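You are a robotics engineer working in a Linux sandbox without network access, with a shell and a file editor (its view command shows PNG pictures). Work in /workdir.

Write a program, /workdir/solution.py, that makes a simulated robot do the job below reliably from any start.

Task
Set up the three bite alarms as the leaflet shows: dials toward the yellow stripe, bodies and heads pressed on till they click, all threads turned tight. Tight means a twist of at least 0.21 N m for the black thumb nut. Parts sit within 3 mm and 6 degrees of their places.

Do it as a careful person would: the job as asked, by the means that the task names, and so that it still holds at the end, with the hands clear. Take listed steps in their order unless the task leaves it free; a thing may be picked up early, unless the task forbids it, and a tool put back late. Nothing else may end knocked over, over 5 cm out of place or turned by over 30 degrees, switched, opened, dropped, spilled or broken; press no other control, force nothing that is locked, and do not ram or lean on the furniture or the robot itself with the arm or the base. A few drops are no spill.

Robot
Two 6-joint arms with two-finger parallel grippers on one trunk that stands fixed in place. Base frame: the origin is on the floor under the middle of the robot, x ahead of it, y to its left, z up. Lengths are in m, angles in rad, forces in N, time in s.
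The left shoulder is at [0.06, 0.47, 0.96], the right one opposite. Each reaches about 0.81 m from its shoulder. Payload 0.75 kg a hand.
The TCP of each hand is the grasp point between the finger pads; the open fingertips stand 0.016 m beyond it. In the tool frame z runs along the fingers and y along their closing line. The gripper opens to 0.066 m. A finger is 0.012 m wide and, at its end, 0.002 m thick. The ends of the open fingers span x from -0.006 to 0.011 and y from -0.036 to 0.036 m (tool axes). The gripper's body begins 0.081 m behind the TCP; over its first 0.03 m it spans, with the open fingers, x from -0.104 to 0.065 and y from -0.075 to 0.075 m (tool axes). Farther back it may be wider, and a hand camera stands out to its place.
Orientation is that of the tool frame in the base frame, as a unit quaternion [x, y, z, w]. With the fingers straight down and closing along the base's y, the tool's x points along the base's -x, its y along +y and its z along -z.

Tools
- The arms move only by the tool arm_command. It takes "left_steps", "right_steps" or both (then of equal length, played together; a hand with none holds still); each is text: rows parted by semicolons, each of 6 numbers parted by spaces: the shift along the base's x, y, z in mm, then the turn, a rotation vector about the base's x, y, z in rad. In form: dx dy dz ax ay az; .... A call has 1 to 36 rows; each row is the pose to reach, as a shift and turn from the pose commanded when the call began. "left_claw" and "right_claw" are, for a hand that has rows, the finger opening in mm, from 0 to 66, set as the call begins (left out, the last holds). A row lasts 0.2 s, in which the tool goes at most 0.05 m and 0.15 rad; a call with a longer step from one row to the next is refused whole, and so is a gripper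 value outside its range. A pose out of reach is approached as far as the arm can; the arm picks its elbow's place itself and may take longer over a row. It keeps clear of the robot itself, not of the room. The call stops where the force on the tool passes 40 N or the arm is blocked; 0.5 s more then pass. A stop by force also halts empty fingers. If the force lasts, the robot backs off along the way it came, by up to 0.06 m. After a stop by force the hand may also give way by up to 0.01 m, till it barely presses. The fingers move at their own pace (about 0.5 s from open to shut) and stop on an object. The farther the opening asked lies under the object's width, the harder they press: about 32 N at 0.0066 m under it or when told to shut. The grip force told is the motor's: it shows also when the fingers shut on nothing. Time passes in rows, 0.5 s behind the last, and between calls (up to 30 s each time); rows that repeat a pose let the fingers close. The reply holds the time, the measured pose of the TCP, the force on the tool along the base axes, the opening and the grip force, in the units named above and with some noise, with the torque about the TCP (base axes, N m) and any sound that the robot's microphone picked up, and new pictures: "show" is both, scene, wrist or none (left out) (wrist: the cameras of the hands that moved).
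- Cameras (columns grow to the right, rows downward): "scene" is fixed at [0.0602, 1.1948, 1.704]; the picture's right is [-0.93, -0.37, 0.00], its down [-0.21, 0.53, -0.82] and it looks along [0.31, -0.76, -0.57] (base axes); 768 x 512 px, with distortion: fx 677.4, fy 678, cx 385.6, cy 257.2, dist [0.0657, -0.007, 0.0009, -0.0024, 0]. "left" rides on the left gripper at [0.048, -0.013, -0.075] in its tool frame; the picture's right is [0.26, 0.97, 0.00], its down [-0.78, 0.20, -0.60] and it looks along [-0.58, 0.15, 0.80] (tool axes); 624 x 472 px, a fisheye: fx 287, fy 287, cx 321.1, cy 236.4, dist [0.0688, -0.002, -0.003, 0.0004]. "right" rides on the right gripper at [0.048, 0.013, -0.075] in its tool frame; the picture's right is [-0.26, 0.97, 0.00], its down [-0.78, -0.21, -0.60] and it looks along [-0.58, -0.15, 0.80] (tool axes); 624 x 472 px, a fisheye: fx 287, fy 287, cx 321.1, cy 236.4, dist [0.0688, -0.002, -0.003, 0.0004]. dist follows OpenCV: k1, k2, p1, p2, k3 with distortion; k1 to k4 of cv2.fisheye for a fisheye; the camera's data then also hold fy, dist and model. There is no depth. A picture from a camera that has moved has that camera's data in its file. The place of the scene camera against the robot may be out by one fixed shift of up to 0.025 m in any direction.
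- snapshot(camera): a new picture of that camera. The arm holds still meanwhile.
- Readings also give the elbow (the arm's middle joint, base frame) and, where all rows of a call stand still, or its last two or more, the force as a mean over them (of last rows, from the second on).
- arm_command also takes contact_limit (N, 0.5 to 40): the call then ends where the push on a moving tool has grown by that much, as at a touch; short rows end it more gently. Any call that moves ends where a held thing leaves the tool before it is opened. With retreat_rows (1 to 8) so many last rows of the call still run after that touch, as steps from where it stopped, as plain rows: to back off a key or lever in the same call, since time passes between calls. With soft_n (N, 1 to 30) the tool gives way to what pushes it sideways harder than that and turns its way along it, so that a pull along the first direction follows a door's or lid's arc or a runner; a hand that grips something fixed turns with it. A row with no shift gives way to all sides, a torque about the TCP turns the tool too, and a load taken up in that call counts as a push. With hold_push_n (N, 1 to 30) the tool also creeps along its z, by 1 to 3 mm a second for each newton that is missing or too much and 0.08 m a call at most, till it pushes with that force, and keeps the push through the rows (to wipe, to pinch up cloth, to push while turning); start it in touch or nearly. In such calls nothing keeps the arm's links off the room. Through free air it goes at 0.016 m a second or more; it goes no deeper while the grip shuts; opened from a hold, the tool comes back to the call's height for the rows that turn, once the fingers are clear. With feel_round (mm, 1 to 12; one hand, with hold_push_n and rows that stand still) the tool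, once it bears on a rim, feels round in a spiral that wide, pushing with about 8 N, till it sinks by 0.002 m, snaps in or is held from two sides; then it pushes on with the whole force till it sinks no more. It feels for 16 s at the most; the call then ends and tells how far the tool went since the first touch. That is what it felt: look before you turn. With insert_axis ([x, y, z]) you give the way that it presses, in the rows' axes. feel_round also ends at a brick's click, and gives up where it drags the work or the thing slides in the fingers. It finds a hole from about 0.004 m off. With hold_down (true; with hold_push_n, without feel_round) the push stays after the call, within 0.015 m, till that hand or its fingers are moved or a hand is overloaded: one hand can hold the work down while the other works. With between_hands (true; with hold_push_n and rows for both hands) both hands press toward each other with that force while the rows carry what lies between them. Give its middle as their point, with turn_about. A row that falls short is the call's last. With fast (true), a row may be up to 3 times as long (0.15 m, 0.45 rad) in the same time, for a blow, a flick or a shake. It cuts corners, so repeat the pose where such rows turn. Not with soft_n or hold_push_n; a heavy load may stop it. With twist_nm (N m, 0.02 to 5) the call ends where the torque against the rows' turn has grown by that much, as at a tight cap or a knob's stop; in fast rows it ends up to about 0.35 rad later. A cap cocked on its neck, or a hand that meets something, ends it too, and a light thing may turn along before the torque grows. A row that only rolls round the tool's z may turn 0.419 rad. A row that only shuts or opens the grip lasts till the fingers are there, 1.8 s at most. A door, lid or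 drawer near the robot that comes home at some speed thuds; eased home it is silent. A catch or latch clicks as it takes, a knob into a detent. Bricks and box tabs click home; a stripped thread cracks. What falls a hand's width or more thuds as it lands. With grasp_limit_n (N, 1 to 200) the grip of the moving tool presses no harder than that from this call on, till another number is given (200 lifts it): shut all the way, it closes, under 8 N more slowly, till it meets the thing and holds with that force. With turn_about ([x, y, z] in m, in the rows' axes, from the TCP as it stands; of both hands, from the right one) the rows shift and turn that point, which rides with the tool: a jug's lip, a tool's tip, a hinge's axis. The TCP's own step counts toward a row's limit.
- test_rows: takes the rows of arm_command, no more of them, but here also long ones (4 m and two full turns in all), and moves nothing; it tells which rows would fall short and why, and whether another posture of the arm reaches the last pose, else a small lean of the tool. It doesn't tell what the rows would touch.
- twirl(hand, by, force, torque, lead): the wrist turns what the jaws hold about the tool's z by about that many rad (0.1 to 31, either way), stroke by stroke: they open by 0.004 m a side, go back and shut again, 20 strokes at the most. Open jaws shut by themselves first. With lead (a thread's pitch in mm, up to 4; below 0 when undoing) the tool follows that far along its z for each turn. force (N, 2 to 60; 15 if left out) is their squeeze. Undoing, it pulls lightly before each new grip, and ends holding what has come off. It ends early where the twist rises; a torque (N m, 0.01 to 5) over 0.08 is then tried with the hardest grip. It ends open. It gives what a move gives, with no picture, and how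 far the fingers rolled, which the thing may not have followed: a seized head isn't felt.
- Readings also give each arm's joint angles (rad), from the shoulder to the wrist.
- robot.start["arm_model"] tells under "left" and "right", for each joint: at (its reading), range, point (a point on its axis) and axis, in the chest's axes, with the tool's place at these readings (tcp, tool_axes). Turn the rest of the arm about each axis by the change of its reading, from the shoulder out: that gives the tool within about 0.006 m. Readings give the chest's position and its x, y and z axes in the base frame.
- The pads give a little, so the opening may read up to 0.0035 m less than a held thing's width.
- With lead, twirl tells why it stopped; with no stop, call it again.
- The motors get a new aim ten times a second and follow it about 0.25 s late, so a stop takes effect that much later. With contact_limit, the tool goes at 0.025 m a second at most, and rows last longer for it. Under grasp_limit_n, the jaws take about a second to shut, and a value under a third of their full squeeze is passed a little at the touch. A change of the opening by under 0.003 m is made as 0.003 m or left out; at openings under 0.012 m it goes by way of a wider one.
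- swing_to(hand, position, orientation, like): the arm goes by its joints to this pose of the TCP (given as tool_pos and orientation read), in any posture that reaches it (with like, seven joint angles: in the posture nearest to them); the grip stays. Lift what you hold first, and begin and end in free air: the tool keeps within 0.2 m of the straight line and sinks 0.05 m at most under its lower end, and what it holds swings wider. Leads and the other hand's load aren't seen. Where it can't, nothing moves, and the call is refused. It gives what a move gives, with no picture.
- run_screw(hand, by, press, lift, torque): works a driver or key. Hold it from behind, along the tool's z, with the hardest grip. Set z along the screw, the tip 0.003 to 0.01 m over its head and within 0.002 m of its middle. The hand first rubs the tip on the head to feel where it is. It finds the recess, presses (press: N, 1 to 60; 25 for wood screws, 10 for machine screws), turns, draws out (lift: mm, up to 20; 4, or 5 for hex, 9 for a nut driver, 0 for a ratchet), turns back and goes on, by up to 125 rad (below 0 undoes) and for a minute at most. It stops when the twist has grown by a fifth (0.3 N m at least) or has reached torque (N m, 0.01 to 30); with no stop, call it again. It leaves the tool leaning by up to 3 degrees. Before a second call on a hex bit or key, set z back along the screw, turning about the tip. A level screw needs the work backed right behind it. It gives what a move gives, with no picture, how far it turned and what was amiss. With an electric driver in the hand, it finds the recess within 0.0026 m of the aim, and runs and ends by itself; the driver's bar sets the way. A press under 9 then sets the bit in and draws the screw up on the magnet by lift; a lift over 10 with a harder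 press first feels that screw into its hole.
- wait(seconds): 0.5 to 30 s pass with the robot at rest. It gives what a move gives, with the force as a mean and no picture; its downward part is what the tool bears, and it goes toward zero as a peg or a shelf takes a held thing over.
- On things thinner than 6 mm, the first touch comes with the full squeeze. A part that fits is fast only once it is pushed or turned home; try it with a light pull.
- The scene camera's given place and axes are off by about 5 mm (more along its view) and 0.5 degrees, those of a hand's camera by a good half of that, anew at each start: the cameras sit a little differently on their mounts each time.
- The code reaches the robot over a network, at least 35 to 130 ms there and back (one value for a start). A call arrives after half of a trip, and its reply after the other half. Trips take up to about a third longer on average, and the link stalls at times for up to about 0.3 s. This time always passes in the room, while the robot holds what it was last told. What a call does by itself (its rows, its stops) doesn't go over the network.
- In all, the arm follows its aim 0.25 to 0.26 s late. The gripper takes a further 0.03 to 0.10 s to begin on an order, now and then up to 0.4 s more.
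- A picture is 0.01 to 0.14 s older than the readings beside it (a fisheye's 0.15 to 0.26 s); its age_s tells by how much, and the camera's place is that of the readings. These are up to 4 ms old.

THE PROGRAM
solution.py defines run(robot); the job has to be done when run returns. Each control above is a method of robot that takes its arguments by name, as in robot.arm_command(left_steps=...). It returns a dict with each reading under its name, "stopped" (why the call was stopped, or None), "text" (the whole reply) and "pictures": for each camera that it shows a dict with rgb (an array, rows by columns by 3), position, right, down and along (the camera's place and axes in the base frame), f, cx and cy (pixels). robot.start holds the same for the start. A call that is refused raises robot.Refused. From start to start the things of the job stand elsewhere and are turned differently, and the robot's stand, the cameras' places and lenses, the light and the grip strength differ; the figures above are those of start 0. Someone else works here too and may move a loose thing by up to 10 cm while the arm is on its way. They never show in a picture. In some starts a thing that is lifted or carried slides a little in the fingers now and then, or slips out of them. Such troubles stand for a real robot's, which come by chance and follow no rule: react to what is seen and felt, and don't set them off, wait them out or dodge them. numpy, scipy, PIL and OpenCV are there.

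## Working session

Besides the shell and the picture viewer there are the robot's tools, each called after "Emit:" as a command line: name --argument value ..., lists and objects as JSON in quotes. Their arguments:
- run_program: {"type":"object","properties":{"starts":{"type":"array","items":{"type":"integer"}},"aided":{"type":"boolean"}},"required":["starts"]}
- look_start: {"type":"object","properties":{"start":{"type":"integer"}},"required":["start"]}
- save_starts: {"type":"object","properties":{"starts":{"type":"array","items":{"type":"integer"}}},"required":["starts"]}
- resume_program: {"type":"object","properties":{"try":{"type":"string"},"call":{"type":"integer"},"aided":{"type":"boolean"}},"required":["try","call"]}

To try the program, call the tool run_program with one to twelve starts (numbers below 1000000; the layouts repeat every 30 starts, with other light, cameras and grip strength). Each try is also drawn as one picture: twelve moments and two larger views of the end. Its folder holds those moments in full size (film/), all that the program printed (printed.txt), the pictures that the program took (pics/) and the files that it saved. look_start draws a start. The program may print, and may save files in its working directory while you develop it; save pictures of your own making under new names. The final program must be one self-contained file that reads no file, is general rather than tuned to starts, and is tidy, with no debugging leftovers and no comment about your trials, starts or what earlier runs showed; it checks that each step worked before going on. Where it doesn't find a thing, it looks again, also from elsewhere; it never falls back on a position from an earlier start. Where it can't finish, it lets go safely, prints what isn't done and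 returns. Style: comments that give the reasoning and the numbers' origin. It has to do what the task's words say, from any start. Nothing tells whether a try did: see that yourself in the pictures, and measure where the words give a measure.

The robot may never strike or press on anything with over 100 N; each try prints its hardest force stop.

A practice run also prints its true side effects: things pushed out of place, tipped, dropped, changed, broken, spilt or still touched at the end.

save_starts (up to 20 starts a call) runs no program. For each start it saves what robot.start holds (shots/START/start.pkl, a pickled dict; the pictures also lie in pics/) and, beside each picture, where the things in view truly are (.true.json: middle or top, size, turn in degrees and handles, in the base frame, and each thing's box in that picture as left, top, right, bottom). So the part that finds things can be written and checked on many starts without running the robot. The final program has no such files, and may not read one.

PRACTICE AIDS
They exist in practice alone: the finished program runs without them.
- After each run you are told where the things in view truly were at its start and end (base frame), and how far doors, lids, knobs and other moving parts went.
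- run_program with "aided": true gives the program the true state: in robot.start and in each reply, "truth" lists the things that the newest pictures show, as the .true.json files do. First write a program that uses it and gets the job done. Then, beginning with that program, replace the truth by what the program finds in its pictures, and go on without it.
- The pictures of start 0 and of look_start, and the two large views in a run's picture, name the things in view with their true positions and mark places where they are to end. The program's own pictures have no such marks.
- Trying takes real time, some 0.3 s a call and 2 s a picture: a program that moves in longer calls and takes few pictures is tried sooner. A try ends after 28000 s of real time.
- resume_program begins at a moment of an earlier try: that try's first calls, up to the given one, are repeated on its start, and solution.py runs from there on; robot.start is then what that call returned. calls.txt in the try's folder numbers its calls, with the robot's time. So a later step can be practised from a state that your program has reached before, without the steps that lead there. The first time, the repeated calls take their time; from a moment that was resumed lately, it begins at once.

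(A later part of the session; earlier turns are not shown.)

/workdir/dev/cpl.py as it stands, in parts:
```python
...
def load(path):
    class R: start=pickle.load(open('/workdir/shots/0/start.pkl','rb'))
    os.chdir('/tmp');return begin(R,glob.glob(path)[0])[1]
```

Emit:
run_program --starts '[27,57,87]' --aided true

```text
start 27: the program ran to its end; ended at 496 s after 120 calls; force stops 0; side effects: none; picture: runs/028_start27/film.png
truly, at the start (base frame, m): square post middle [0.61, -0.218, 0.81], turned -90.0 degrees; square post middle [0.61, -0.282, 0.81], turned -90.0 degrees; buzz bar middle [0.441, 0.054, 0.754], turned -72.0 degrees; alarm battery middle [0.416, -0.27, 0.764], turned -121.0 degrees; alarm battery middle [0.564, -0.315, 0.764], turned -68.0 degrees; alarm battery middle [0.74, -0.264, 0.764], turned -129.0 degrees; black thumb nut middle [0.481, -0.198, 0.748], turned -98.0 degrees; black thumb nut middle [0.349, -0.165, 0.748], turned -53.0 degrees; red alarm body middle [0.506, 0.371, 0.773], turned -106.0 degrees; red alarm head middle [0.539, 0.506, 0.77], turned -119.0 degrees; green alarm body middle [0.341, 0.334, 0.773], turned -80.0 degrees; green alarm head middle [0.466, 0.275, 0.77], turned -115.0 degrees; blue alarm body middle [0.584, 0.213, 0.773], turned -99.0 degrees; blue alarm head middle [0.575, 0.347, 0.77], turned -77.0 degrees
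truly, at the end (base frame, m): square post middle [0.578, 0.003, 0.812], turned -180.0 degrees; square post middle [0.59, 0.12, 0.812], turned 0.0 degrees; buzz bar middle [0.367, 0.248, 0.754], turned -115.0 degrees; alarm battery middle [0.416, -0.27, 0.764], turned -121.0 degrees; alarm battery middle [0.564, -0.315, 0.764], turned -68.0 degrees; alarm battery middle [0.74, -0.264, 0.764], turned -129.0 degrees; black thumb nut middle [0.481, -0.198, 0.748], turned -98.0 degrees; black thumb nut middle [0.349, -0.165, 0.748], turned -53.0 degrees; red alarm body middle [0.506, 0.371, 0.773], turned -106.0 degrees; red alarm head middle [0.539, 0.506, 0.77], turned -119.0 degrees; green alarm body middle [0.341, 0.334, 0.773], turned -80.0 degrees; green alarm head middle [0.466, 0.275, 0.77], turned -115.0 degrees; blue alarm body middle [0.584, 0.213, 0.773], turned -99.0 degrees; blue alarm head middle [0.575, 0.347, 0.77], turned -77.0 degrees
right post: the post does not sit right
right post: the post is not where it was
right post: the post is not where it was
right post: no way to take the post
right post: the post does not sit right
right post: the post is not where it was
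insist
    note('==',name,'clock %.0f real %.0f wait %.0f'%(LINK.clock,time.time()-T0,LINK.wait));g(H,name,*a);H.done.append(name);checkpoint(H,name);end()
                                                                                           ~^^^^^^^^^^^
  File "/workdir/dev/prog.py", line 2152, in insist
    raise Defeat('%s did not work out' % name)
prog.Defeat: right post did not work out

start 57: the program ran to its end; ended at 503 s after 141 calls; force stops 0; side effects: none; picture: runs/028_start57/film.png
truly, at the start (base frame, m): square post middle [0.61, -0.218, 0.81], turned -90.0 degrees; square post middle [0.61, -0.282, 0.81], turned -90.0 degrees; buzz bar middle [0.441, 0.054, 0.754], turned -72.0 degrees; alarm battery middle [0.417, -0.27, 0.764], turned -121.0 degrees; alarm battery middle [0.564, -0.314, 0.764], turned -68.0 degrees; alarm battery middle [0.74, -0.264, 0.764], turned -129.0 degrees; black thumb nut middle [0.481, -0.198, 0.748], turned -98.0 degrees; black thumb nut middle [0.349, -0.165, 0.748], turned -53.0 degrees; red alarm body middle [0.506, 0.371, 0.773], turned -106.0 degrees; red alarm head middle [0.538, 0.506, 0.77], turned -119.0 degrees; green alarm body middle [0.341, 0.334, 0.773], turned -80.0 degrees; green alarm head middle [0.465, 0.275, 0.77], turned -115.0 degrees; blue alarm body middle [0.584, 0.213, 0.773], turned -99.0 degrees; blue alarm head middle [0.575, 0.347, 0.77], turned -77.0 degrees
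truly, at the end (base frame, m): square post middle [0.59, -0.02, 0.812], turned 2.0 degrees; square post middle [0.59, 0.12, 0.812], turned 0.0 degrees; buzz bar middle [0.441, 0.054, 0.754], turned -72.0 degrees; alarm battery middle [0.417, -0.27, 0.764], turned -121.0 degrees; alarm battery middle [0.564, -0.314, 0.764], turned -68.0 degrees; alarm battery middle [0.326, 0.052, 0.764], turned -116.0 degrees; black thumb nut middle [0.481, -0.198, 0.748], turned -98.0 degrees; black thumb nut middle [0.349, -0.165, 0.748], turned -53.0 degrees; red alarm body middle [0.506, 0.371, 0.773], turned -106.0 degrees; red alarm head middle [0.538, 0.506, 0.77], turned -119.0 degrees; green alarm body middle [0.341, 0.334, 0.773], turned -80.0 degrees; green alarm head middle [0.322, -0.05, 0.77], turned -63.0 degrees; blue alarm body middle [0.584, 0.213, 0.773], turned -99.0 degrees; blue alarm head middle [0.575, 0.347, 0.77], turned -77.0 degrees
right post: the post does not go in
right post: the post is not where it was
skew 0: the fingers missed the battery
skew 1: the fingers missed the battery
skew 2: the fingers missed the green head

start 87: the program ran to its end; ended at 523 s after 137 calls; force stops 0; side effects: bz post0 is still touched; picture: runs/028_start87/film.png
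truly, at the start (base frame, m): square post middle [0.61, -0.218, 0.81], turned -90.0 degrees; square post middle [0.61, -0.282, 0.81], turned -90.0 degrees; buzz bar middle [0.441, 0.054, 0.754], turned -72.0 degrees; alarm battery middle [0.416, -0.27, 0.764], turned -121.0 degrees; alarm battery middle [0.564, -0.315, 0.764], turned -68.0 degrees; alarm battery middle [0.74, -0.264, 0.764], turned -129.0 degrees; black thumb nut middle [0.481, -0.198, 0.748], turned -98.0 degrees; black thumb nut middle [0.349, -0.165, 0.748], turned -53.0 degrees; red alarm body middle [0.506, 0.371, 0.773], turned -106.0 degrees; red alarm head middle [0.539, 0.506, 0.77], turned -119.0 degrees; green alarm body middle [0.341, 0.334, 0.773], turned -80.0 degrees; green alarm head middle [0.466, 0.275, 0.77], turned -115.0 degrees; blue alarm body middle [0.584, 0.213, 0.773], turned -99.0 degrees; blue alarm head middle [0.575, 0.347, 0.77], turned -77.0 degrees
truly, at the end (base frame, m): square post middle [0.595, -0.012, 0.843], turned -93.0 degrees; square post middle [0.59, 0.12, 0.812], turned 0.0 degrees; buzz bar middle [0.441, 0.054, 0.754], turned -72.0 degrees; alarm battery middle [0.416, -0.27, 0.764], turned -121.0 degrees; alarm battery middle [0.564, -0.315, 0.764], turned -68.0 degrees; alarm battery middle [0.74, -0.264, 0.764], turned -129.0 degrees; black thumb nut middle [0.481, -0.198, 0.748], turned -98.0 degrees; black thumb nut middle [0.349, -0.165, 0.748], turned -53.0 degrees; red alarm body middle [0.506, 0.371, 0.773], turned -106.0 degrees; red alarm head middle [0.539, 0.506, 0.77], turned -119.0 degrees; green alarm body middle [0.341, 0.334, 0.773], turned -80.0 degrees; green alarm head middle [0.466, 0.275, 0.77], turned -115.0 degrees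; blue alarm body middle [0.584, 0.213, 0.773], turned -99.0 degrees; blue alarm head middle [0.575, 0.347, 0.77], turned -77.0 degrees
left post: the post is not where it was
left post: the post is not where it was
right post: the post is not where it was
right post: the post does not sit right
right post: the post is not where it was
right post: the post is not where it was
right post: the post does not go in
right post: the post does not go home
insist
    note('==',name,'clock %.0f real %.0f wait %.0f'%(LINK.clock,time.time()-T0,LINK.wait));g(H,name,*a);H.done.append(name);checkpoint(H,name);end()
                                                                                           ~^^^^^^^^^^^
  File "/workdir/dev/prog.py", line 2152, in insist
    raise Defeat('%s did not work out' % name)
prog.Defeat: right post did not work out
```

```bash
cd /workdir; cut -c1-200 runs/028_start27/notes.txt | head -90
```

```text
  2 == survey clock 4 real 4 wait 3
  9   MOVED bar [447.7  60.6   0.2] [ -1.5 -20.7  -0.2  -0.1  -0.   -0.5] 0.69
  9   doubt blue body 0.10
  9   MOVED nut [ 491.1 -191.5   -0. ] [ -3.5 -21.7  -0.    0.    0.    0.8] 0.89
  9   MOVED nut [ 358.2 -161.5   -0. ] [ -2.9 -19.9  -0.   -0.    0.    1.4] 0.88
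 13 == left post clock 51 real 60 wait 39
 13 take post right 0 20 85 [ 619. -294.    6.]
 14   MOVED plate [599.4  61.4  -0. ] [ -1.6 -20.1   0.    0.   -0.2  -0.1] 0.75
 17   took gap 15.1 [-2.5 -2.1 -1.6  1.6 -0.8  2.4] m0.77
 18   MOVED blue body [591.9 224.8  -0.1] [  4.8 -17.8   0.1  -0.   -0.   -0.2] 0.64
 21   put [ 380. -100.    0.] [-0.3  0.3 -0.  -0.1  0.1  2.7] seen 0.85
 21 take post left -90 35 85 [ 380. -100.   -0.]
 26   took gap 15.1 [ 0.4 -1.3 -0.3  1.1  0.1 -0.4] m0.85
 27   MOVED plate [602.  40.  -0.] [-1.2 16.2  0.3  0.1 -0.1  0.7] 0.82
 27   MOVED blue body [598.1 204.2  -0.1] [-3.1 17.  -0.   0.3 -0.   1.1] 0.59
 29   enter peck [-1.5 -0.1 24.1 -0.1 -0.3  0.4] F [ 1.7 -1.2  2.8] m0.88 base seen 0.80 TRUE [-2. -0. 23.] err [0. 0. 1.] t1
 30   seat [-1.1  0.1  0.2 -0.1 -0.3  0.4] F [ 1.9 -1.8 10.2] m0.88 base seen 0.80 TRUE [-1. -0.  0.] err [-0.  0.  0.] t2
 31   seat [-1.   0.   0.2 -0.2 -0.2  0.3] F [-6.7  5.8 15.1] m0.88 base seen 0.80 TRUE [-1. -0.  0.] err [-0.  0.  0.] t1
 33   left [-0.2  0.3  0.2 -0.1  0.4  0.3] seen 0.91
 33 == right post clock 114 real 139 wait 102
 33 take post right 90 60 85 [ 621. -229.    6.]
 38   took gap 15.1 [-1.1 -0.2  1.3  2.4 -1.1  2.2] m0.79
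 40   enter peck [ 2.5  0.  33.6  0.2 -0.6 -0.2] F [-5.8 -7.8  7.8] m0.84 base missed 0.34 TRUE [-3. 16. 32.] err [  5. -16.   2.] t1
 41   enter peck [ 1.   0.3 34.8  0.1 -0.7  0.1] F [3.2 5.  9.1] m0.82 base missed 0.39 TRUE [-5. 16. 32.] err [  5. -16.   3.] t0
 45   SLID [-0.9  0.7 -2.3 -3.4  0.9 -2.9] gap 15.1 seen 0.75
 45   enter feel [-3.2 -0.8 34.3 -1.3 -1.1  5.2] F [-0.3  0.  -1.2] m0.75 base seen 0.48 TRUE [-8. 15. 32.] err [  4. -14.   2.] t4
 46   enter peck [-3.5  0.9 33.5 -0.1  1.3  1.1] F [-2.9 -4.   8.4] m0.87 base missed 0.40 TRUE [-7. 17. 32.] err [  5. -16.   1.] t4
 50   enter feel [-1.7  8.3  0.2 -0.  -0.1  1.4] F [-3.1 -3.6 -1.2] m0.87 base missed 0.31 TRUE [-5. 23.  0.] err [  3. -15.   0.] t2
 51   seat [-2.6  9.2  1.2  1.4 -0.   0.6] F [ 9.8 14.2  9. ] m0.91 base missed 0.31 TRUE [-6. 22.  0.] err [  3. -14.   1.] t2
 52   seat [-3.4  7.5 -0.2  1.3  0.2 -0.1] F [ 1.6  4.7 14.7] m0.92 base missed 0.33 TRUE [-6. 21.  0.] err [  3. -15.  -0.] t2
 53   seat [-4.3  7.5 -0.2  1.   0.2  0.1] F [ 8.4 14.7 18.1] m0.90 base missed 0.31 TRUE [-6. 21.  0.] err [  2. -15.  -0.] t2
 55   doubt plate 0.26
 55   MOVED post [601.2 -14.4   8.2] [ 32.5   3.   -8.2  -0.   -0.2 141. ] 0.89
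 55   left [ 32.6   2.9  -8.2   0.   -0.2 141. ] seen 0.89
 55 PRINT right post: the post does not sit right
 55 take post right 0 60 85 [634. -11.   0.]
 56   doubt post 0.05
 56 PRINT right post: the post is not where it was
 57   MOVED green head [475.  282.9  -0. ] [  4.4 -11.6   0.   -0.    0.1   0. ] 0.74
 59   MOVED bar [450.9  45.9   0.8] [-0.8 15.3 -0.7 -0.   0.1  0.5] 0.75
 65   MOVED bar [449.7  61.    0.1] [  2.7 -16.   -0.1  -0.1  -0.   -0.6] 0.73
 65   MOVED post [634.9 -11.1   0.1] [-53.1  10.    7.5 -95.5 -32.   79.6] 0.91
 68 FOUND post [522.  21.   8.] up [ 0.1  1.  -0. ] z [-1.   0.3 -0. ] m0.88 seen False ([0.51, 0.022, 0.757], 162.0, 89)
 68 take bar left 0 15 21 [451.  58.   0.]
 74   took gap 10.6 [ 0.5 -0.2  0.3  0.5  0.4 -0.4] m0.68
 78   put [380. 250.   0.] [-5.2  5.2  0.2  0.1  0.1  0.1] seen 0.72
 78 take post left 90 -70 85 [585.  -0.   9.]
 79   MOVED post [585.4  -0.3   8.6] [ -8.7  -4.3   8.7 -74.3  33.2 -19.9] 0.86
 79 PRINT right post: the post is not where it was
 83 FOUND post [550.  13.  10.] up [-0. -1.  0.] z [ 0.8 -0.6  0. ] m0.92 seen False ([0.514, 0.028, 0.752], 0.0, 96)
 83 PRINT right post: no way to take the post
 85   MOVED battery [ 757.2 -265.     0. ] [ -4.5 -11.7  -0.   -0.1   0.   -2.3] 0.63
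 87 FOUND post [523.  31.   5.] up [ 1.  -0.  -0.1] z [-0.8  0.6 -0.1] m0.77 seen False ([0.514, 0.028, 0.752], 0.0, 96)
 87 take post left 0 -70 85 [574.  -7.  10.]
 91   SLID [-3.1  0.1 -3.4 -0.6 -1.1  0.5] gap 15.1 seen 0.83
 91   took gap 15.1 [ 0.8 -0.2  2.9 -0.6 -0.3  0.5] m0.83
 92   doubt plate 0.25
 95   put [ 430. -100.    0.] [ 4.5  3.7  1.3 -0.8  0.2 -0.4] seen 0.89
 97   doubt post 0.10
 98 FOUND post [436. -99.  64.] up [0. 0. 1.] z [ 0. -0.  1.] m0.74 None False ([0.425, -0.1, 0.804], -89.0, 0)
 98 take post right 0 60 85 [436. -98.  -0.]
103   took gap 15.1 [-0.6 -1.4 -2.2  0.7 -0.2 -0.2] m0.83
104   MOVED battery [ 756.4 -262.1   -0. ] [  1.1 -25.9  -0.   -0.1   0.1  40.5] 0.59
105   enter peck [ 1.2  0.5 33.6 -0.3 -0.4 -0.1] F [-3.5 -3.6  8.7] m0.85 base missed 0.41 TRUE [-3. 16. 32.] err [  4. -15.   2.] t1
106   enter peck [-0.8  1.3 32.4 -0.2 -0.6  0.1] F [-0.7  0.6  8. ] m0.83 base seen 0.45 TRUE [-4. 16. 32.] err [  3. -14.   0.] t1
110   enter feel [ 6.2  2.8 33.6  1.8 -2.   2.2] F [-6.9 -8.4 -1. ] m0.85 base missed 0.45 TRUE [ 0. 15. 33.] err [  4. -14.   1.] t4
111   enter peck [-0.1 -0.7 33.5 -0.5 -0.   0.3] F [-3.  -3.8  8. ] m0.90 base missed 0.42 TRUE [-4. 14. 32.] err [  4. -14.   1.] t4
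115   SLID [-0.6  0.6 -1.4 -2.5  3.3 -1.4] gap 15.1 seen 0.82
115   enter feel [-2.6  7.3  0.5  0.3  2.4  3.6] F [-5.9 -8.2 -0.8] m0.82 base missed 0.34 TRUE [-5. 22.  1.] err [  5. -15.  -1.] t5
116   doubt plate 0.29
116   seat [-5.5  7.8  0.3  1.3  1.   0.5] F [-4.  -3.8  9.6] m0.82 base missed 0.29 TRUE [-9. 21.  0.] err [  5. -15.   0.] t3
117   seat [-6.6  7.2 -0.4  1.   0.9  0. ] F [-5.3 -3.8 16.3] m0.85 base missed 0.32 TRUE [-9. 21.  0.] err [  3. -15.  -0.] t3
119   MOVED post [600.9 -14.8   8.5] [24.8  4.2 -8.4  0.2 -0.2 53.6] 0.91
119   left [24.8  4.2 -8.4  0.2 -0.2 53.6] seen 0.91
119 PRINT right post: the post does not sit right
119 take post right 0 60 85 [626. -11.   0.]
120   MOVED post [625.7 -10.6   0.1] [-26.5  23.3  -0.1   0.1  -0.   10.5] 0.83
120 PRINT right post: the post is not where it was
120 Traceback (most recent call last):
  File "/workdir/dev/x10.py", line 8, in skews
    job.insist(name, lambda: fasten(*job.bring(things, places)))
    ~~~~~~~~~~^^^^^^^^^^^^^^^^^^^^^^^^^^^^^^^^^^^^^^^^^^^^^^^^^^
  File "/workdir/dev/harness.py", line 32, in <lambda>
    g=getattr(cls,name);setattr(cls,name,lambda *a,**k:f(g,*a,**k));return f
                                                       ~^^^^^^^^^^
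  File "/workdir/dev/harness.py", line 100, in insist
    note('==',name,'clock %.0f real %.0f wait %.0f'%(LINK.clock,time.time()-T0,LINK.wait));g(H,name,*a);H.done.append(name);checkpoint(H,name);end()
                                                                                           ~^^^^^^^^^^^
  File "/workdir/dev/prog.py", line 2152, in insist
    raise Defeat('%s did not work out' % name)
```

```bash
cd /workdir; cut -c1-200 runs/026_start27/notes.txt | head -40; echo ------; cut -c1-200 runs/028_start57/notes.txt
```

```text
  2 == survey clock 4 real 4 wait 3
  9   MOVED bar [448.2  60.3   0.3] [ -3.6 -17.5  -0.2  -0.    0.    0.1] 0.69
  9   doubt blue body 0.17
  9   MOVED nut [ 491.6 -192.1   -0. ] [ -3.  -17.3  -0.   -0.    0.    0. ] 0.89
  9   MOVED nut [ 358.9 -162.2   -0. ] [ -2.5 -17.2  -0.   -0.    0.    0.9] 0.85
 13 == making way clock 53 real 94 wait 42
 15   MOVED bar [446.2  45.    0.1] [ 3.7 18.1 -0.   0.1  0.   0.2] 0.84
 15 take blue body left 0 30 52 [592. 223.  -0.]
 19   took gap 43.0 [ 0.8  0.2 -1.4 -0.2 -0.1 -0.1] m0.80
 23   put [482. 201.   0.] [-0.2  1.1 -0.1  0.   0.  -0.7] seen 0.91
 23 == left post clock 84 real 144 wait 70
 23 take post right 0 20 85 [ 618. -292.    6.]
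 29   SLID [ 1.5 -1.5 -2.1  1.2 -0.7  4.7] gap 15.1 seen 0.72
 29   took gap 15.1 [-1.2 -1.  -3.   1.3 -1.1  4.7] m0.72
 33   put [ 380. -100.    0.] [-2.1  3.6  0.   0.   0.1  5.2] seen 0.85
 33 take post left -90 35 85 [378. -96.   0.]
 40   took gap 15.1 [ 1.4  0.2  0.3 -0.2 -0.9 -0. ] m0.87
 43   enter peck [-0.9 -0.  23.6 -0.7 -0.1  0.5] F [-1.5  1.2  2.4] m0.88 base seen 0.82 TRUE [-1.  1. 23.] err [ 0. -0.  1.] t1
 44   seat [-1.7 -0.5  0.5 -0.4  0.5  0.2] F [-2.5  0.8  9.7] m0.87 base seen 0.79 TRUE [-1. -0.  0.] err [-0. -0.  1.] t2
 45   seat [-1.  -0.2  0.3 -0.1 -0.1  0.1] F [-3.2  2.2 15.6] m0.88 base seen 0.80 TRUE [-1. -0.  0.] err [-0. -0.  0.] t1
 47   left [-0.3  0.5  0.4  0.1  0.7  0.2] seen 0.93
 47 == right post clock 160 real 241 wait 145
 47 take post right 90 55 85 [ 621. -217.    6.]
 49   doubt nut 0.27
 52   took gap 15.1 [ 0.1  2.  -0.5 -2.1  0.   0.6] m0.88
 54   enter peck [-0.8 -0.6 21.4  0.1  0.1 -0.2] F [-0.8 -1.3  2.7] m0.90 base seen 0.73 TRUE [-1. -1. 21.] err [0. 0. 0.] t0
 55   seat [ 0.1 -0.5  0.1 -0.4 -0.  -0.5] F [-5.6 -5.7  9.3] m0.86 base seen 0.74 TRUE [-1.  0.  0.] err [ 1. -0.  0.] t1
 56   seat [ 1.7 -1.1  0.1 -0.4  0.  -0. ] F [ 8.6 10.3 16.5] m0.86 base seen 0.76 TRUE [0. 0. 0.] err [ 2. -1.  0.] t1
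 58   left [ 0.8 -0.7 -0.9  0.2  0.8 -1.9] seen 0.87
 58 == bar clock 198 real 288 wait 186
 58 take bar left 0 55 21 [447.  55.   1.]
 63   took gap 10.6 [ 1.3 -0.   0.9 -0.  -0.2 -0.3] m0.73
 65   enter peck [-2.6  1.3 12.7  0.6  1.4  0.2] F [-1.1  1.5 -0.5] m0.77 base seen 0.83 TRUE [-2.  1. 12.] err [-0.  0.  1.] t2
 66   seat [-1.   0.5  0.4  0.1 -0.4 -0.2] F [ 1.4 -2.6  8.2] m0.78 base seen 0.79 TRUE [-1.  0.  0.] err [-0.  1.  0.] t0
 67   seat [-1.   0.6  0.1  0.1 -0.5 -0.1] F [-5.4  6.7 14.6] m0.77 base seen 0.78 TRUE [-1.  0.  0.] err [-0.  1.  0.] t0
 69   left [-1.1  0.4  1.4 -0.  -0.6  0.1] seen 0.70
 69 == left nut clock 234 real 335 wait 228
 69 take nut left -75 45 12.5 [ 357. -165.   -0.]
 73   took gap 28.3 [ 1.4  0.1 -1.1  0.5  1.1 -0.2] m0.79
 75   enter peck [-0.1 -0.3  7.4  0.1  0.2 -0.1] F [-1.2  0.3  5.3] m0.81 base seen 0.79 TRUE [-1.  1.  8.] err [ 1. -1. -0.] t1
------
  2 == survey clock 5 real 5 wait 4
 13 == left post clock 51 real 61 wait 40
 13 take post right 0 20 85 [ 618. -280.    6.]
 17   SLID [ 2.8 -0.1 -1.5  0.4 -0.7 -0.3] gap 15.2 seen 0.80
 17   took gap 15.2 [ 0.9 -0.8 -1.3  0.4 -0.6 -0.3] m0.80
 21   put [380. -50.   0.] [-0.5 -1.3 -0.  -0.1  0.  -2. ] seen 0.84
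 21 take post left -90 30 85 [380. -51.  -0.]
 26   took gap 15.2 [ 2.7 -1.1  0.7  1.3  0.3  0.4] m0.87
 28   enter peck [-1.2 -0.6 24.6 -0.  -0.4  1. ] F [ 1.3 -1.5  2.7] m0.77 base seen 0.71 TRUE [-2. -0. 22.] err [ 0. -0.  3.] t1
 29   seat [-1.9 -0.8  1.   0.4  0.   1.2] F [ 1.2 -1.9 12.1] m0.76 base seen 0.66 TRUE [-1. -0.  0.] err [-1. -1.  1.] t2
 30   seat [ 0.6  0.5  0.6  0.6 -0.2  2.3] F [ 7.6 -7.2 19.7] m0.76 base seen 0.67 TRUE [ 0. -0.  0.] err [ 0. -0.  1.] t0
 32   left [-0.1  0.2  0.7  0.3 -0.2  2.1] seen 0.86
 32 == right post clock 111 real 136 wait 101
 32 take post right 90 55 85 [ 620. -214.    6.]
 37   took gap 15.2 [-0.   0.5  0.7  2.5 -0.   3.1] m0.81
 41   enter peck [ 1.7 -0.9 30.4 -0.  -0.2 -0. ] F [-6.3 -8.4  7.3] m0.81 base seen 0.66 TRUE [ 0.  0. 30.] err [ 1. -1.  0.] t0
 42   enter peck [ 0.9 -0.9 30.3  0.  -0.4  1.4] F [ 0.1 -1.6  6.7] m0.86 base seen 0.65 TRUE [-1.  0. 30.] err [ 2. -1.  0.] t1
 46   SLID [-3.3 -0.6  1.  -0.3  2.7 -1.2] gap 14.8 seen 0.85
 46   enter feel [ 4.6  4.1 32.5 -0.7  0.1  2.4] F [ 0.2 -0.8 -1. ] m0.85 base seen 0.78 TRUE [ 0.  6. 33.] err [ 5. -1. -0.] t1
 47   enter peck [-0.9  1.3 32.5 -0.1 -1.1 -0.5] F [2.  2.5 8.1] m0.87 base seen 0.66 TRUE [-6.  3. 32.] err [ 4. -2.  0.] t0
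 51   enter feel [ 6.7  4.4 30.3  2.7 -2.2  1.4] F [-1.6 -3.8 -1.7] m0.79 base seen 0.81 TRUE [ 0.  2. 32.] err [ 4. -1. -2.] t5
 52   enter peck [-2.6 -1.3 29.8 -0.1  1.2  0.6] F [1.4 1.8 7.3] m0.78 base seen 0.64 TRUE [-7.  1. 32.] err [ 6. -2. -2.] t5
 56   enter feel [-2.8 -0.1 29.2 -1.2 -1.1  0.6] F [ 4.5  7.  -2.2] m0.69 base seen 0.72 TRUE [-10.   3.  32.] err [ 6. -2. -3.] t6
 57   enter peck [ 0.9 -1.7 28.6 -0.1  0.7 -0. ] F [0.3 1.6 6. ] m0.77 base seen 0.70 TRUE [-4.  0. 32.] err [ 6. -2. -3.] t7
 61   enter feel [ 7.2  6.3 27.1  2.  -0.1  2.3] F [-5.9 -8.1 -1. ] m0.69 base seen 0.83 TRUE [-1.  6. 33.] err [ 8. -2. -6.] t9
 61 PRINT right post: the post does not go in
 62   SLID [-7.9 -0.5 -1.  -1.2  3.1 -0.1] gap 15.2 seen 0.87
 68   put [ 480. -350.    0.] [ 0.3  1.8 -0.  -0.  -0.   2.7] seen 0.87
 68 take post right -90 60 60 [ 480. -348.   -0.]
 70   MOVED post [ 480.3 -348.2   -0. ] [ 2.1 12.5 -0.   0.1  0.  -3.9] 0.87
 70 PRINT right post: the post is not where it was
 70 take post right -90 60 60 [ 482. -336.   -0.]
 74   took gap 15.2 [-1.6 -0.7 -0.6 -0.6 -0.1 -0.9] m0.87
 77   enter peck [ 1.5 -1.1 30.6  0.  -0.6 -0.1] F [5.  5.5 5.8] m0.86 base seen 0.81 TRUE [ 0.  0. 30.] err [ 1. -1.  1.] t0
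 78   enter peck [ 1.  -1.  30.4 -0.  -0.1 -0.2] F [-0.2 -1.1  6.7] m0.85 base seen 0.80 TRUE [ 0.  0. 30.] err [ 1. -1.  0.] t1
 82   enter feel [ 3.4 -0.5 -0.  -0.1 -1.6 -1.5] F [-3.4 -5.2 -1.4] m0.83 base seen 0.74 TRUE [0. 0. 0.] err [ 2. -0. -0.] t0
 83   seat [ 2.5 -0.6  0.2 -0.2 -1.1 -0.3] F [8.1 9.7 8.9] m0.82 base seen 0.74 TRUE [0. 0. 0.] err [ 1. -0.  0.] t0
 84   seat [ 2.4 -0.9 -0.2 -0.1 -1.5 -0.6] F [ 3.9  3.  14.7] m0.81 base seen 0.74 TRUE [0. 0. 0.] err [ 1. -1. -0.] t0
 86   left [ 0.2 -0.3 -0.5  0.2  0.6  0.2] seen 0.92
 86 == far clock 342 real 395 wait 343
 86 skew -14 cost 13.1
 86 take battery right 90 50 38 [ 750. -262.    0.]
 93   took gap 16.3 [ 4.4  0.  -0.9  0.6  2.3  0.1] m0.91
 94   SLID [ 2.3 -1.5  5.4  1.   1.2  1.8] gap 16.3 seen 0.85
 97   put [ 480. -300.    0.] [ 0.  -1.4 -0.  -0.  -0.  -1.3] seen 0.71
 97 == skew 0 clock 370 real 425 wait 368
 97 skew 28
 97 take battery right 0 10 38 [ 480. -301.   -0.]
102 PRINT skew 0: the fingers missed the battery
102 skew 28
102 take battery right 90 10 38 [ 479. -301.    0.]
106   took gap 16.3 [ 0.7  0.3 -2.5 -0.7 -0.  -1.1] m0.73
112   put [330.  50.   0.] [ 1.1  5.6  0.  -0.1  0.  -1.5] seen 0.66
112 == skew 1 clock 411 real 470 wait 405
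112 skew -21
112 take battery left 0 10 38 [331.  56.   0.]
118 PRINT skew 1: the fingers missed the battery
118 skew -21
118 take battery right 90 15 38 [330.  55.   0.]
123   took gap 16.3 [ 3.1  0.5 -0.8 -0.6 -0.9  0.3] m0.71
127   put [330.  50.   0.] [ 3.8  2.5  0.  -0.1  0.1 -1.2] seen 0.68
127 == skew 2 clock 460 real 516 wait 444
127 skew 21
127 take green head left 0 10 26 [472. 278.  -0.]
133 PRINT skew 2: the fingers missed the green head
133 skew 21
133 take green head left -90 10 26 [468. 279.  -0.]
137   SLID [ 0.8  0.2 -0.8  0.9  0.9  5.4] gap 31.9 seen 0.79
137   took gap 31.9 [-0.1  0.1 -0.   1.   0.8  5.4] m0.79
141   put [330. -50.   0.] [-0.3 -0.5 -0.1 -0.1 -0.   1.6] seen 0.80
```

```bash
cd /workdir; cut -c1-200 runs/028_start87/notes.txt | head -90; cat dev/view.py
```

```text
  2 == survey clock 4 real 4 wait 3
  9   MOVED bar [449.7  59.9   0.3] [ -1.2 -24.3  -0.2  -0.1   0.1  -0.6] 0.72
  9   MOVED nut [ 492.3 -192.3   -0. ] [ -3.1 -25.3  -0.   -0.    0.   -1.3] 0.91
  9   MOVED nut [ 360.5 -162.5   -0. ] [ -3.6 -22.8  -0.   -0.    0.    1.4] 0.87
 13 == left post clock 51 real 59 wait 40
 13 take post right 0 20 85 [ 620. -299.    6.]
 18   took gap 15.2 [ 0.7  2.2 -1.6 -1.9 -0.3 -0.2] m0.84
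 19   MOVED plate [601.9  62.9  -0.1] [ -0.  -29.    0.    0.   -0.1  -1. ] 0.79
 22   put [ 380. -100.    0.] [-0.5  1.4 -0.  -0.   0.  -1.1] seen 0.82
 22 take post left -90 35 60 [380. -99.  -0.]
 24   MOVED plate [601.5  33.9  -0.1] [ 4.7 14.9  0.1 -0.  -0.2  0.4] 0.84
 24   doubt bar 0.23
 24   MOVED post [ 621.7 -234.1    5.7] [17.5 14.7  0.3  0.1  0.5  0.8] 0.85
 27 PRINT left post: the post is not where it was
 27 take post left -90 35 60 [385. -97.  -0.]
 28 PRINT left post: the post is not where it was
 28 take post left -90 35 60 [381. -95.   0.]
 33   took gap 15.2 [-1.4  0.1  0.3  0.4 -0.   0.1] m0.88
 34   MOVED plate [605.1  37.7  -0.2] [-2.7 17.1  0.5  0.  -0.5  0.2] 0.79
 36   enter peck [ 0.2  0.4 27.4 -0.  -0.5 -0.2] F [ 5.5 -4.   4. ] m0.83 base seen 0.74 TRUE [-1. -0. 27.] err [1. 0. 0.] t1
 37   seat [-0.3  0.3  0.7 -0.1 -0.7 -0.1] F [1.4 0.  8.6] m0.80 base seen 0.73 TRUE [-1. -0.  1.] err [-0.  1. -0.] t2
 38   seat [-0.6  0.3 -0.3 -0.1 -0.1 -0.1] F [-3.2  3.  14.4] m0.79 base seen 0.73 TRUE [-1. -0.  0.] err [ 0.  0. -0.] t1
 40   left [ 0.4  0.7 -0.3  0.2  0.9  1.5] seen 0.90
 40 == right post clock 131 real 161 wait 119
 40 take post right 0 60 85 [ 634. -225.    6.]
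 44   doubt post 0.23
 46 PRINT right post: the post is not where it was
 46 take post right 0 60 60 [ 637. -230.    6.]
 51   took gap 15.0 [-1.1  0.2  2.  -0.7 -1.4  0.1] m0.89
 53   enter peck [ 0.1  0.2 31.2 -0.6 -0.5  0.4] F [ 2.2  4.4 10. ] m0.86 base seen 0.53 TRUE [-4. 15. 32.] err [  4. -14.  -1.] t1
 54   enter peck [ 2.3 -2.7 31.  -0.1 -0.5 -0.3] F [-5.2 -6.7  8.1] m0.87 base missed 0.33 TRUE [-2. 12. 32.] err [  4. -15.  -1.] t0
 56 REACH ['ed as far as the arm can: row 3 (row 3: joint 2 at its end (1 is at the shoulder); short by 0.0 m and 0.0 rad)']
 58   enter feel [-4.9  8.5 -1.1 -0.3 -0.3  0.3] F [-0.7  0.6 -2.3] m0.80 base missed 0.32 TRUE [-9. 23.  0.] err [  4. -14.  -1.] t1
 59   doubt plate 0.28
 59   seat [-4.6  8.3 -0.3 -0.  -0.1  0.9] F [ 8.2 15.4  8.3] m0.82 base missed 0.28 TRUE [-9. 22.  0.] err [  4. -14.  -0.] t1
 60   seat [-4.6  8.1  0.7  0.9  0.1  0.7] F [ 3.1  6.6 10. ] m0.86 base missed 0.27 TRUE [-9. 21.  0.] err [  4. -14.   1.] t1
 62   left [ 3.2  7.3 -8.6  0.1 -0.2 75.1] seen 0.67
 62 PRINT right post: the post does not sit right
 62 take post right 0 60 85 [605.  -9.  -0.]
 63   MOVED post [605.1  -9.1  -0. ] [  1.3  45.7   0.1  -0.1   0.  -31. ] 0.84
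 63 PRINT right post: the post is not where it was
 63 take post left -90 35 85 [606.  37.   0.]
 65   doubt post 0.05
 65 PRINT right post: the post is not where it was
 66   MOVED post [606.2  36.5   0.1] [ -6.  -33.5  -0.1   0.    0.  -45.7] 0.86
 66 take post left 0 60 85 [600.   3.   0.]
 71   SLID [-7.   0.4 -7.1 -1.  -1.2 -0.6] gap 15.2 seen 0.89
 71   took gap 15.2 [-6.9  0.4 -5.6 -1.  -1.3 -0.6] m0.89
 77   put [ 430. -100.    0.] [2.5 1.2 0.1 0.1 0.  0.3] seen 0.92
 77 take post right 0 55 85 [432. -99.   0.]
 84   took gap 15.0 [-0.5 -0.4 -0.6  2.4  0.3  2. ] m0.87
 86   enter peck [-2.3  1.3 30.1 -0.5 -0.2 -0.2] F [ -9.4 -10.7   7.6] m0.81 base seen 0.48 TRUE [-8.  8. 32.] err [ 5. -6. -2.] t1
 87   enter peck [-1.3 -0.2 32.8  0.6  0.  -0.2] F [-3.  -3.7  6.9] m0.83 base seen 0.47 TRUE [-3.  5. 32.] err [ 2. -6.  1.] t1
 91   enter feel [ 4.9  1.9 30.5  1.8 -1.2  0.2] F [-1.6 -0.8 -1.9] m0.70 base seen 0.49 TRUE [ 1.  6. 33.] err [ 3. -6. -3.] t2
 92   enter peck [ 0.1  0.2 31.  -0.1  0.5  0.3] F [-3.9 -4.7  7.4] m0.71 base seen 0.49 TRUE [-1.  7. 32.] err [ 2. -7. -1.] t2
 96   enter feel [ 4.4 -2.1 30.2  1.  -0.3  0.3] F [-6.7 -7.5 -1.6] m0.75 base None 0.49 TRUE [ 1.  4. 33.] err [ 3. -7. -3.] t2
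 97   enter peck [-3.4 -0.7 29.3 -0.3  0.2 -0.4] F [-3.  -3.5  6.7] m0.74 base missed 0.41 TRUE [-5.  7. 32.] err [ 2. -7. -3.] t2
101   enter feel [ 5.8  0.6 29.8  1.  -1.8 -0.1] F [-6.8 -8.1 -0.7] m0.74 base missed 0.43 TRUE [ 2.  6. 34.] err [ 2. -7. -4.] t2
102   enter peck [ 5.4 -2.7 28.7 -0.4  0.4 -0. ] F [3.2 4.2 8.3] m0.74 base None 0.43 TRUE [ 3.  5. 32.] err [ 3. -7. -3.] t3
106   enter feel [ 3.5 -0.8 27.7  0.9 -1.2 -0.2] F [-0.4 -0.5 -2. ] m0.74 base seen 0.46 TRUE [ 1.  6. 33.] err [ 1. -8. -5.] t2
106 PRINT right post: the post does not go in
107   SLID [-5.6 -0.2 -2.2 -0.3  1.2  0.1] gap 15.2 seen 0.89
111   put [380.  50.   0.] [-0.   0.9 -0.  -0.   0.  -0.3] seen 0.90
111 take post right 0 55 85 [380.  51.  -0.]
117   took gap 15.2 [ 1.4 -1.9 -0.   2.6 -0.6  1.9] m0.78
119   enter peck [-0.9 -2.4 31.1 -0.5 -0.1  0.1] F [-2.5 -3.   6.7] m0.79 base seen 0.48 TRUE [-6.  8. 32.] err [  5. -10.  -1.] t1
120   enter peck [ 0.8 -0.8 31.4 -0.2 -0.   0.1] F [-2.  -1.   8.2] m0.80 base seen 0.53 TRUE [-4. 10. 32.] err [  5. -11.  -1.] t1
124   enter feel [ 3.   1.4 31.4  0.6 -1.3  1.6] F [-0.8 -1.4 -1.1] m0.76 base seen 0.52 TRUE [-1.  9. 33.] err [ 3. -8. -2.] t2
125   enter peck [-1.1  0.7 31.9 -0.5 -0.4  0.3] F [-3.7 -5.   7.1] m0.78 base seen 0.51 TRUE [-3. 10. 32.] err [ 1. -9. -0.] t3
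129   enter feel [ 8.7  2.9 28.7  0.1 -1.3  2.9] F [-6.1 -6.9 -1.2] m0.76 base seen 0.56 TRUE [ 4. 11. 32.] err [ 3. -8. -3.] t3
130   enter peck [-2.5  0.  28.8 -0.1  0.3 -0.1] F [4.7 6.3 6.9] m0.77 base seen 0.49 TRUE [-5. 10. 32.] err [  3. -10.  -3.] t5
134   enter feel [ 3.9 -0.2 26.  -0.3 -0.6  3.6] F [ 5.3  5.2 -1.9] m0.69 base seen 0.51 TRUE [-2. 10. 32.] err [  5. -10.  -6.] t6
135   enter peck [ 0.6  0.  25.3 -0.4  0.6  0.2] F [-4.7 -6.5  5. ] m0.73 base seen 0.46 TRUE [-4. 11. 32.] err [  5. -11.  -7.] t7
136   SLID [-1.7  0.9 -4.3 -0.8  9.   0.2] gap 15.2 seen 0.70
136   seat [-5.7  2.3 29.   1.7  6.9  1. ] F [ 8.4  8.5 17.3] m0.70 base missed 0.45 TRUE [ 1. 10. 32.] err [ 1. -9. -4.] t12
137   SLID [ 2.5  0.2 -1.5  0.3 11.1  0.6] gap 15.2 seen 0.58
137   seat [-7.2  2.4 25.9  2.8  9.7 -0.4] F [ 8.   4.9 18.8] m0.58 base None 0.45 TRUE [ 5.  8. 31.] err [-1. -9. -6.] t15
137 PRINT right post: the post does not go home
137 Traceback (most recent call last):
  File "/workdir/dev/x10.py", line 8, in skews
    job.insist(name, lambda: fasten(*job.bring(things, places)))
    ~~~~~~~~~~^^^^^^^^^^^^^^^^^^^^^^^^^^^^^^^^^^^^^^^^^^^^^^^^^^
  File "/workdir/dev/harness.py", line 32, in <lambda>
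    g=getattr(cls,name);setattr(cls,name,lambda *a,**k:f(g,*a,**k));return f
                                                       ~^^^^^^^^^^
  File "/workdir/dev/harness.py", line 100, in insist
    note('==',name,'clock %.0f real %.0f wait %.0f'%(LINK.clock,time.time()-T0,LINK.wait));g(H,name,*a);H.done.append(name);checkpoint(H,name);end()
                                                                                           ~^^^^^^^^^^^
  File "/workdir/dev/prog.py", line 2152, in insist
    raise Defeat('%s did not work out' % name)
"""view.py RUN n[:crop] ... : overlays of logged looks; crop = f (full), l (load), or thing index"""
import sys,pickle,json,glob;sys.path.insert(0,'/workdir/dev')
from prog import *
exec(open('/workdir/dev/viz.py').read())
from PIL import Image
def picdata(f):
    d=json.load(open(f[:-4]+'.json'));d['rgb']=np.array(Image.open(f).convert('RGB'));return d
def shapes():
    class R: start=start(0)
    m=Room.mount_camera;Room.mount_camera=lambda *a:None;r=Room(R);Room.mount_camera=m;return r
def picmap(run,log):
    ns=[c['n'] for c in log['calls'] if c.get('pics',c['k'].get('show','none')!='none')]
    fs=sorted(glob.glob(run+'/pics/*t.png'),key=lambda f:int(f.split('/')[-1].split('_')[0]))
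    return dict(zip(ns[::-1],fs[::-1]))
def getrun(tag):
    run=glob.glob(f'/workdir/runs/{tag}*')[0];log=pickle.load(open(run+'/log.pkl','rb'));return run,log,picmap(run,log)
if __name__=='__main__':
    run,log,PM=getrun(sys.argv[1]);L={l['n']:l for l in log['looks']};R=shapes();ims=[]
    for a in sys.argv[2:]:
        n,_,crop=a.partition(':');l=L[min(L,key=lambda k:abs(k-int(n)))];pic=Picture(picdata(PM[l['n']]),l['balance'])
        items=[Item(t.shape,p) for t,(_,p,held,_,_) in zip(R.things,l['things']) if p and not held]
        if l['load'] is not None: items.insert(0,Item(R.things[l['load']].shape,l['mount'].inv@l['grip'],None,True))
        items.append(Item(fingers(round(l['gap']/MM)),l['mount'].inv,None,True,False))
        if l['block']: items.append(Item(R.block.shape,l['block'],measured=False))
        if crop[:1]=='r': items=[];crop=crop[1:]
        k=dict(s=1,crop=(0,0,624,472)) if not crop else dict(s=2,crop=(156,100,468,336)) if crop=='c' else dict(s=2,crop=(156,20,468,256)) if crop=='b' else dict(s=4,crop=tuple(w-int(v)+d for v,d,w in zip(crop.split(',')*2,(-78,-59,78,59),(624,472)*2)))
        ims.append(label(draw(pic,items,l['eye'],**k),'%d %s'%(l['n'],' '.join('%s%s%.0f'%(t[0][0]+t[0].split()[-1][:3],t[3][0],t[4]*100) for t in l['things'] if t[3] and t[1]))))
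    sheet(ims,min(len(ims),2 if len(ims)==4 else 3))
```

```bash
cd /workdir; cat > /tmp/reg.py <<'E'
import sys,glob,pickle;sys.path.insert(0,'/workdir/dev')
from harness import *
def tr(T,name,p):
    key={'post':'post','bar':'bar','nut':'nut','battery':'battery'}.get(name,name.replace(' ',' alarm '))
    c=[np.array(x['centre']) for x in T if x['name'].endswith(key)]
    return min(c,key=lambda x:np.linalg.norm(x[:2]-p[:2]),default=None)
for run in sorted(glob.glob('runs/02[0168]_*'),key=lambda s:(s[:8],int(s.split('start')[1]))):
    log=pickle.load(open(run+'/log.pkl','rb'));n=int(glob.glob(run+'/cp_*survey*')[0].split('cp_')[1][:3])
    L=[l for l in log['looks'] if l['n']<=n];T=sum([l['truth'] for l in L],[])
    out=''
    l=L[-1];E={1:[],-1:[]}
    for name,p,*_ in l['things']:
        if name=='plate': pl=p.p[:2]*1000-(590,100 if p.p[1]>.08 else 50);continue
        t=tr(T,name,p.p)
        if t is not None and abs(t[1])>.15: E[np.sign(t[1])].append((p.p[:2]-t[:2])*1000)
    e={a:[x for x in L if x['arm']==a][-1]['errors'] for a in('left','right')}
    mv=sum('MOVED' in s for s in open(run+'/notes.txt') if s[:3].strip().isdigit() and int(s[:3])<=n)
    print(run[5:],'L',np.median(E[1],0).round(),'R',np.median(E[-1],0).round(),'plate',pl.round(),'moved',mv,'| eL',(e['left'][:15]*1000).round().astype(int),'eR',(e['right'][:15]*1000).round().astype(int))
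E
python /tmp/reg.py | sed 's/  */ /g'; cat src/e_linkage.py
```

```text
020_start0 L [1. 2.] R [-1. -0.] plate [-1. 2.] moved 0 | eL [ 18 13 -7 -47 16 55 -2 -1 -2 1 1 9 0 1 0] eR [ 6 4 -2 -26 -2 -75 0 -1 -1 -2 0 2 2 2 -1]
020_start1 L [4. 2.] R [ 2. -0.] plate [3. 0.] moved 0 | eL [ -1 8 -7 8 -13 15 4 -1 0 -2 1 3 -1 1 0] eR [-9 5 -1 18 8 23 1 1 -1 1 1 2 0 0 0]
020_start2 L [9. 1.] R [ 7. -2.] plate [ 7. -2.] moved 0 | eL [ 4 11 -11 -43 -40 -39 5 -2 3 0 2 4 -1 1 0] eR [ -11 -3 -2 35 -16 -101 7 1 4 0 -2 -2 0 0 0]
020_start3 L [ 3. -4.] R [-2. -7.] plate [ 1. -6.] moved 1 | eL [ -6 13 -2 -20 28 -11 4 1 -6 2 0 7 -2 -1 -1] eR [ 7 0 -2 -45 6 41 -3 -1 -2 -3 0 -1 1 0 -1]
020_start4 L [-6. 5.] R [3. 4.] plate [-1. 5.] moved 1 | eL [ 2 9 5 53 2 31 5 -1 2 -4 -4 6 1 -2 -1] eR [ 0 4 -4 35 0 2 -6 0 1 2 -2 2 -1 -1 0]
020_start5 L [ 5. -7.] R [1. 8.] plate [2. 8.] moved 3 | eL [ 13 11 -11 -56 6 6 2 3 -3 3 2 5 0 1 0] eR [ -1 13 -6 -12 19 29 2 1 4 1 7 5 -1 4 -1]
020_start6 L [-4. -1.] R [-6. -4.] plate [-5. -3.] moved 0 | eL [-15 12 -1 34 11 -15 -3 -1 -4 -1 -2 5 -1 -2 -2] eR [-18 -1 9 57 11 -51 -4 1 2 -1 -3 4 1 -2 -1]
020_start7 L [ 7. -0.] R [ 3. -3.] plate [ 5. -2.] moved 0 | eL [ -2 9 -2 -3 -27 -53 5 -2 -2 0 2 5 -1 1 0] eR [ 8 7 -1 -57 0 -36 3 1 1 -1 3 0 -1 1 -1]
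020_start8 L [0. 0.] R [-2. -2.] plate [-1. -1.] moved 0 | eL [-9 16 -6 22 -4 -9 4 -2 -1 -1 0 7 0 0 -1] eR [-3 2 -2 -1 16 55 1 1 0 0 0 0 0 0 -1]
020_start9 L [2. 1.] R [ 3. -1.] plate [ 3. -1.] moved 0 | eL [ 1 10 0 -23 13 -8 -2 -2 0 1 0 6 -1 0 -1] eR [ -3 -1 -6 15 -24 42 -1 -1 3 -3 -2 -2 0 -1 0]
021_start10 L [-8. 5.] R [1. 4.] plate [-5. 6.] moved 6 | eL [ 3 0 -3 41 0 72 1 1 1 -6 -1 4 4 -3 -1] eR [ 12 -4 0 -2 -13 33 3 1 1 0 0 -2 1 0 -1]
021_start11 L [-1. 1.] R [ 2. -1.] plate [-0. -0.] moved 2 | eL [15 6 1 -6 -8 87 6 -1 0 -2 0 5 1 -1 -1] eR [ 22 2 -4 -69 -1 43 -3 -1 -4 0 1 0 0 0 0]
021_start12 L [-3. 1.] R [ 1. -1.] plate [-1. -1.] moved 0 | eL [-5 17 0 37 20 15 2 0 -3 -1 -4 8 0 -1 -2] eR [ 21 4 -1 -58 -18 -39 -2 -2 -4 -1 -1 2 2 1 -1]
021_start13 L [0. 8.] R [6. 7.] plate [2. 8.] moved 3 | eL [ 6 2 -1 22 -41 46 8 -1 6 -6 3 4 2 1 0] eR [ 5 4 -6 -1 -10 -47 -2 0 5 2 2 1 0 2 0]
021_start14 L [2. 5.] R [4. 3.] plate [2. 4.] moved 0 | eL [ 8 4 -2 -5 -27 5 6 -2 0 -2 3 3 0 1 -1] eR [ -2 10 -8 7 11 -10 -2 1 -2 2 2 2 -1 1 -1]
021_start15 L [1. 2.] R [2. 1.] plate [1. 1.] moved 0 | eL [ 3 9 3 -8 0 -5 5 -1 -3 1 0 6 0 0 -1] eR [-11 2 -2 40 -5 52 -3 -1 3 0 -2 2 0 -1 0]
# ---------------------------------------------------------------------------
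# The arms' geometry.  The room's frame is the base frame raised to the table top.
# ---------------------------------------------------------------------------

TABLE = 0.74   # a usual table; only the first guess, each arm measures its height over it

# Upper arm, forearm, wrist to TCP, and the crank in the upper arm: from robot.start["arm_model"].
UPPER, FORE, HAND, CRANK = 0.3059, 0.300, 0.1997, 0.196


def about_z(angle):
    c, s = math.cos(angle), math.sin(angle)
    return np.array([[c, -s, 0], [s, c, 0], [0, 0, 1]])


def about_y(angle):
    c, s = math.cos(angle), math.sin(angle)
    return np.array([[c, 0, s], [0, 1, 0], [-s, 0, c]])


def pointing(tilt, heading=0.0):
    """Tool axes with the fingers `tilt` off straight down toward `heading`, camera behind them."""
    return about_z(heading) @ about_y(-tilt) @ np.diag([-1., 1, -1])


def linkage(q):
    """The tool's pose from the shoulder, and each joint's axis and a point on it."""
    waist = about_z(q[0])
    elbow = waist @ about_y(q[1] + CRANK)[:, 2] * UPPER
    forearm = waist @ about_y(q[1] + q[2])
    wrist = elbow + forearm[:, 2] * FORE
    rolled = forearm @ about_z(q[3])
    tool = rolled @ about_y(q[4]) @ about_z(q[5])
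    axes = np.array([EZ, waist[:, 1], waist[:, 1], forearm[:, 2], rolled[:, 1], tool[:, 2]])
    points = np.array([0 * EZ, 0 * EZ, elbow, wrist, wrist, wrist])
    return Pose(wrist + tool[:, 2] * HAND, tool), axes, points


def jacobian(q):
    """The tool's shift and turn per radian of each joint (6 by 6)."""
    tool, axes, points = linkage(q)
    return np.r_[np.cross(axes, tool.p - points).T, axes.T]


def joints_for(tool):
    """Joint angles, elbow up, that put the tool at this pose from the shoulder; None if too far."""
    x, y, z = tool.p - tool.R[:, 2] * HAND
    span = math.hypot(x, y, z)
    if not 0.1 < span < UPPER + FORE:
        return None
    waist, pitch = math.atan2(y, x), math.atan2(math.hypot(x, y), z)
    upper = pitch - math.acos((UPPER ** 2 + span ** 2 - FORE ** 2) / (2 * UPPER * span))
    fore = pitch + math.acos((FORE ** 2 + span ** 2 - UPPER ** 2) / (2 * FORE * span))
    rest = (about_z(waist) @ about_y(fore)).T @ tool.R
    return np.array([waist, upper - CRANK, fore - upper + CRANK, math.atan2(rest[1, 2], rest[0, 2]),
                     math.acos(np.clip(rest[2, 2], -1, 1)), math.atan2(rest[2, 1], -rest[2, 0])])Traceback (most recent call last):
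  File "/tmp/reg.py", line 13, in <module>
    if name=='plate': pl=p.p[:2]*1000-(590,100 if p.p[1]>.08 else 50);continue
                         ^^^
AttributeError: 'NoneType' object has no attribute 'p'
```

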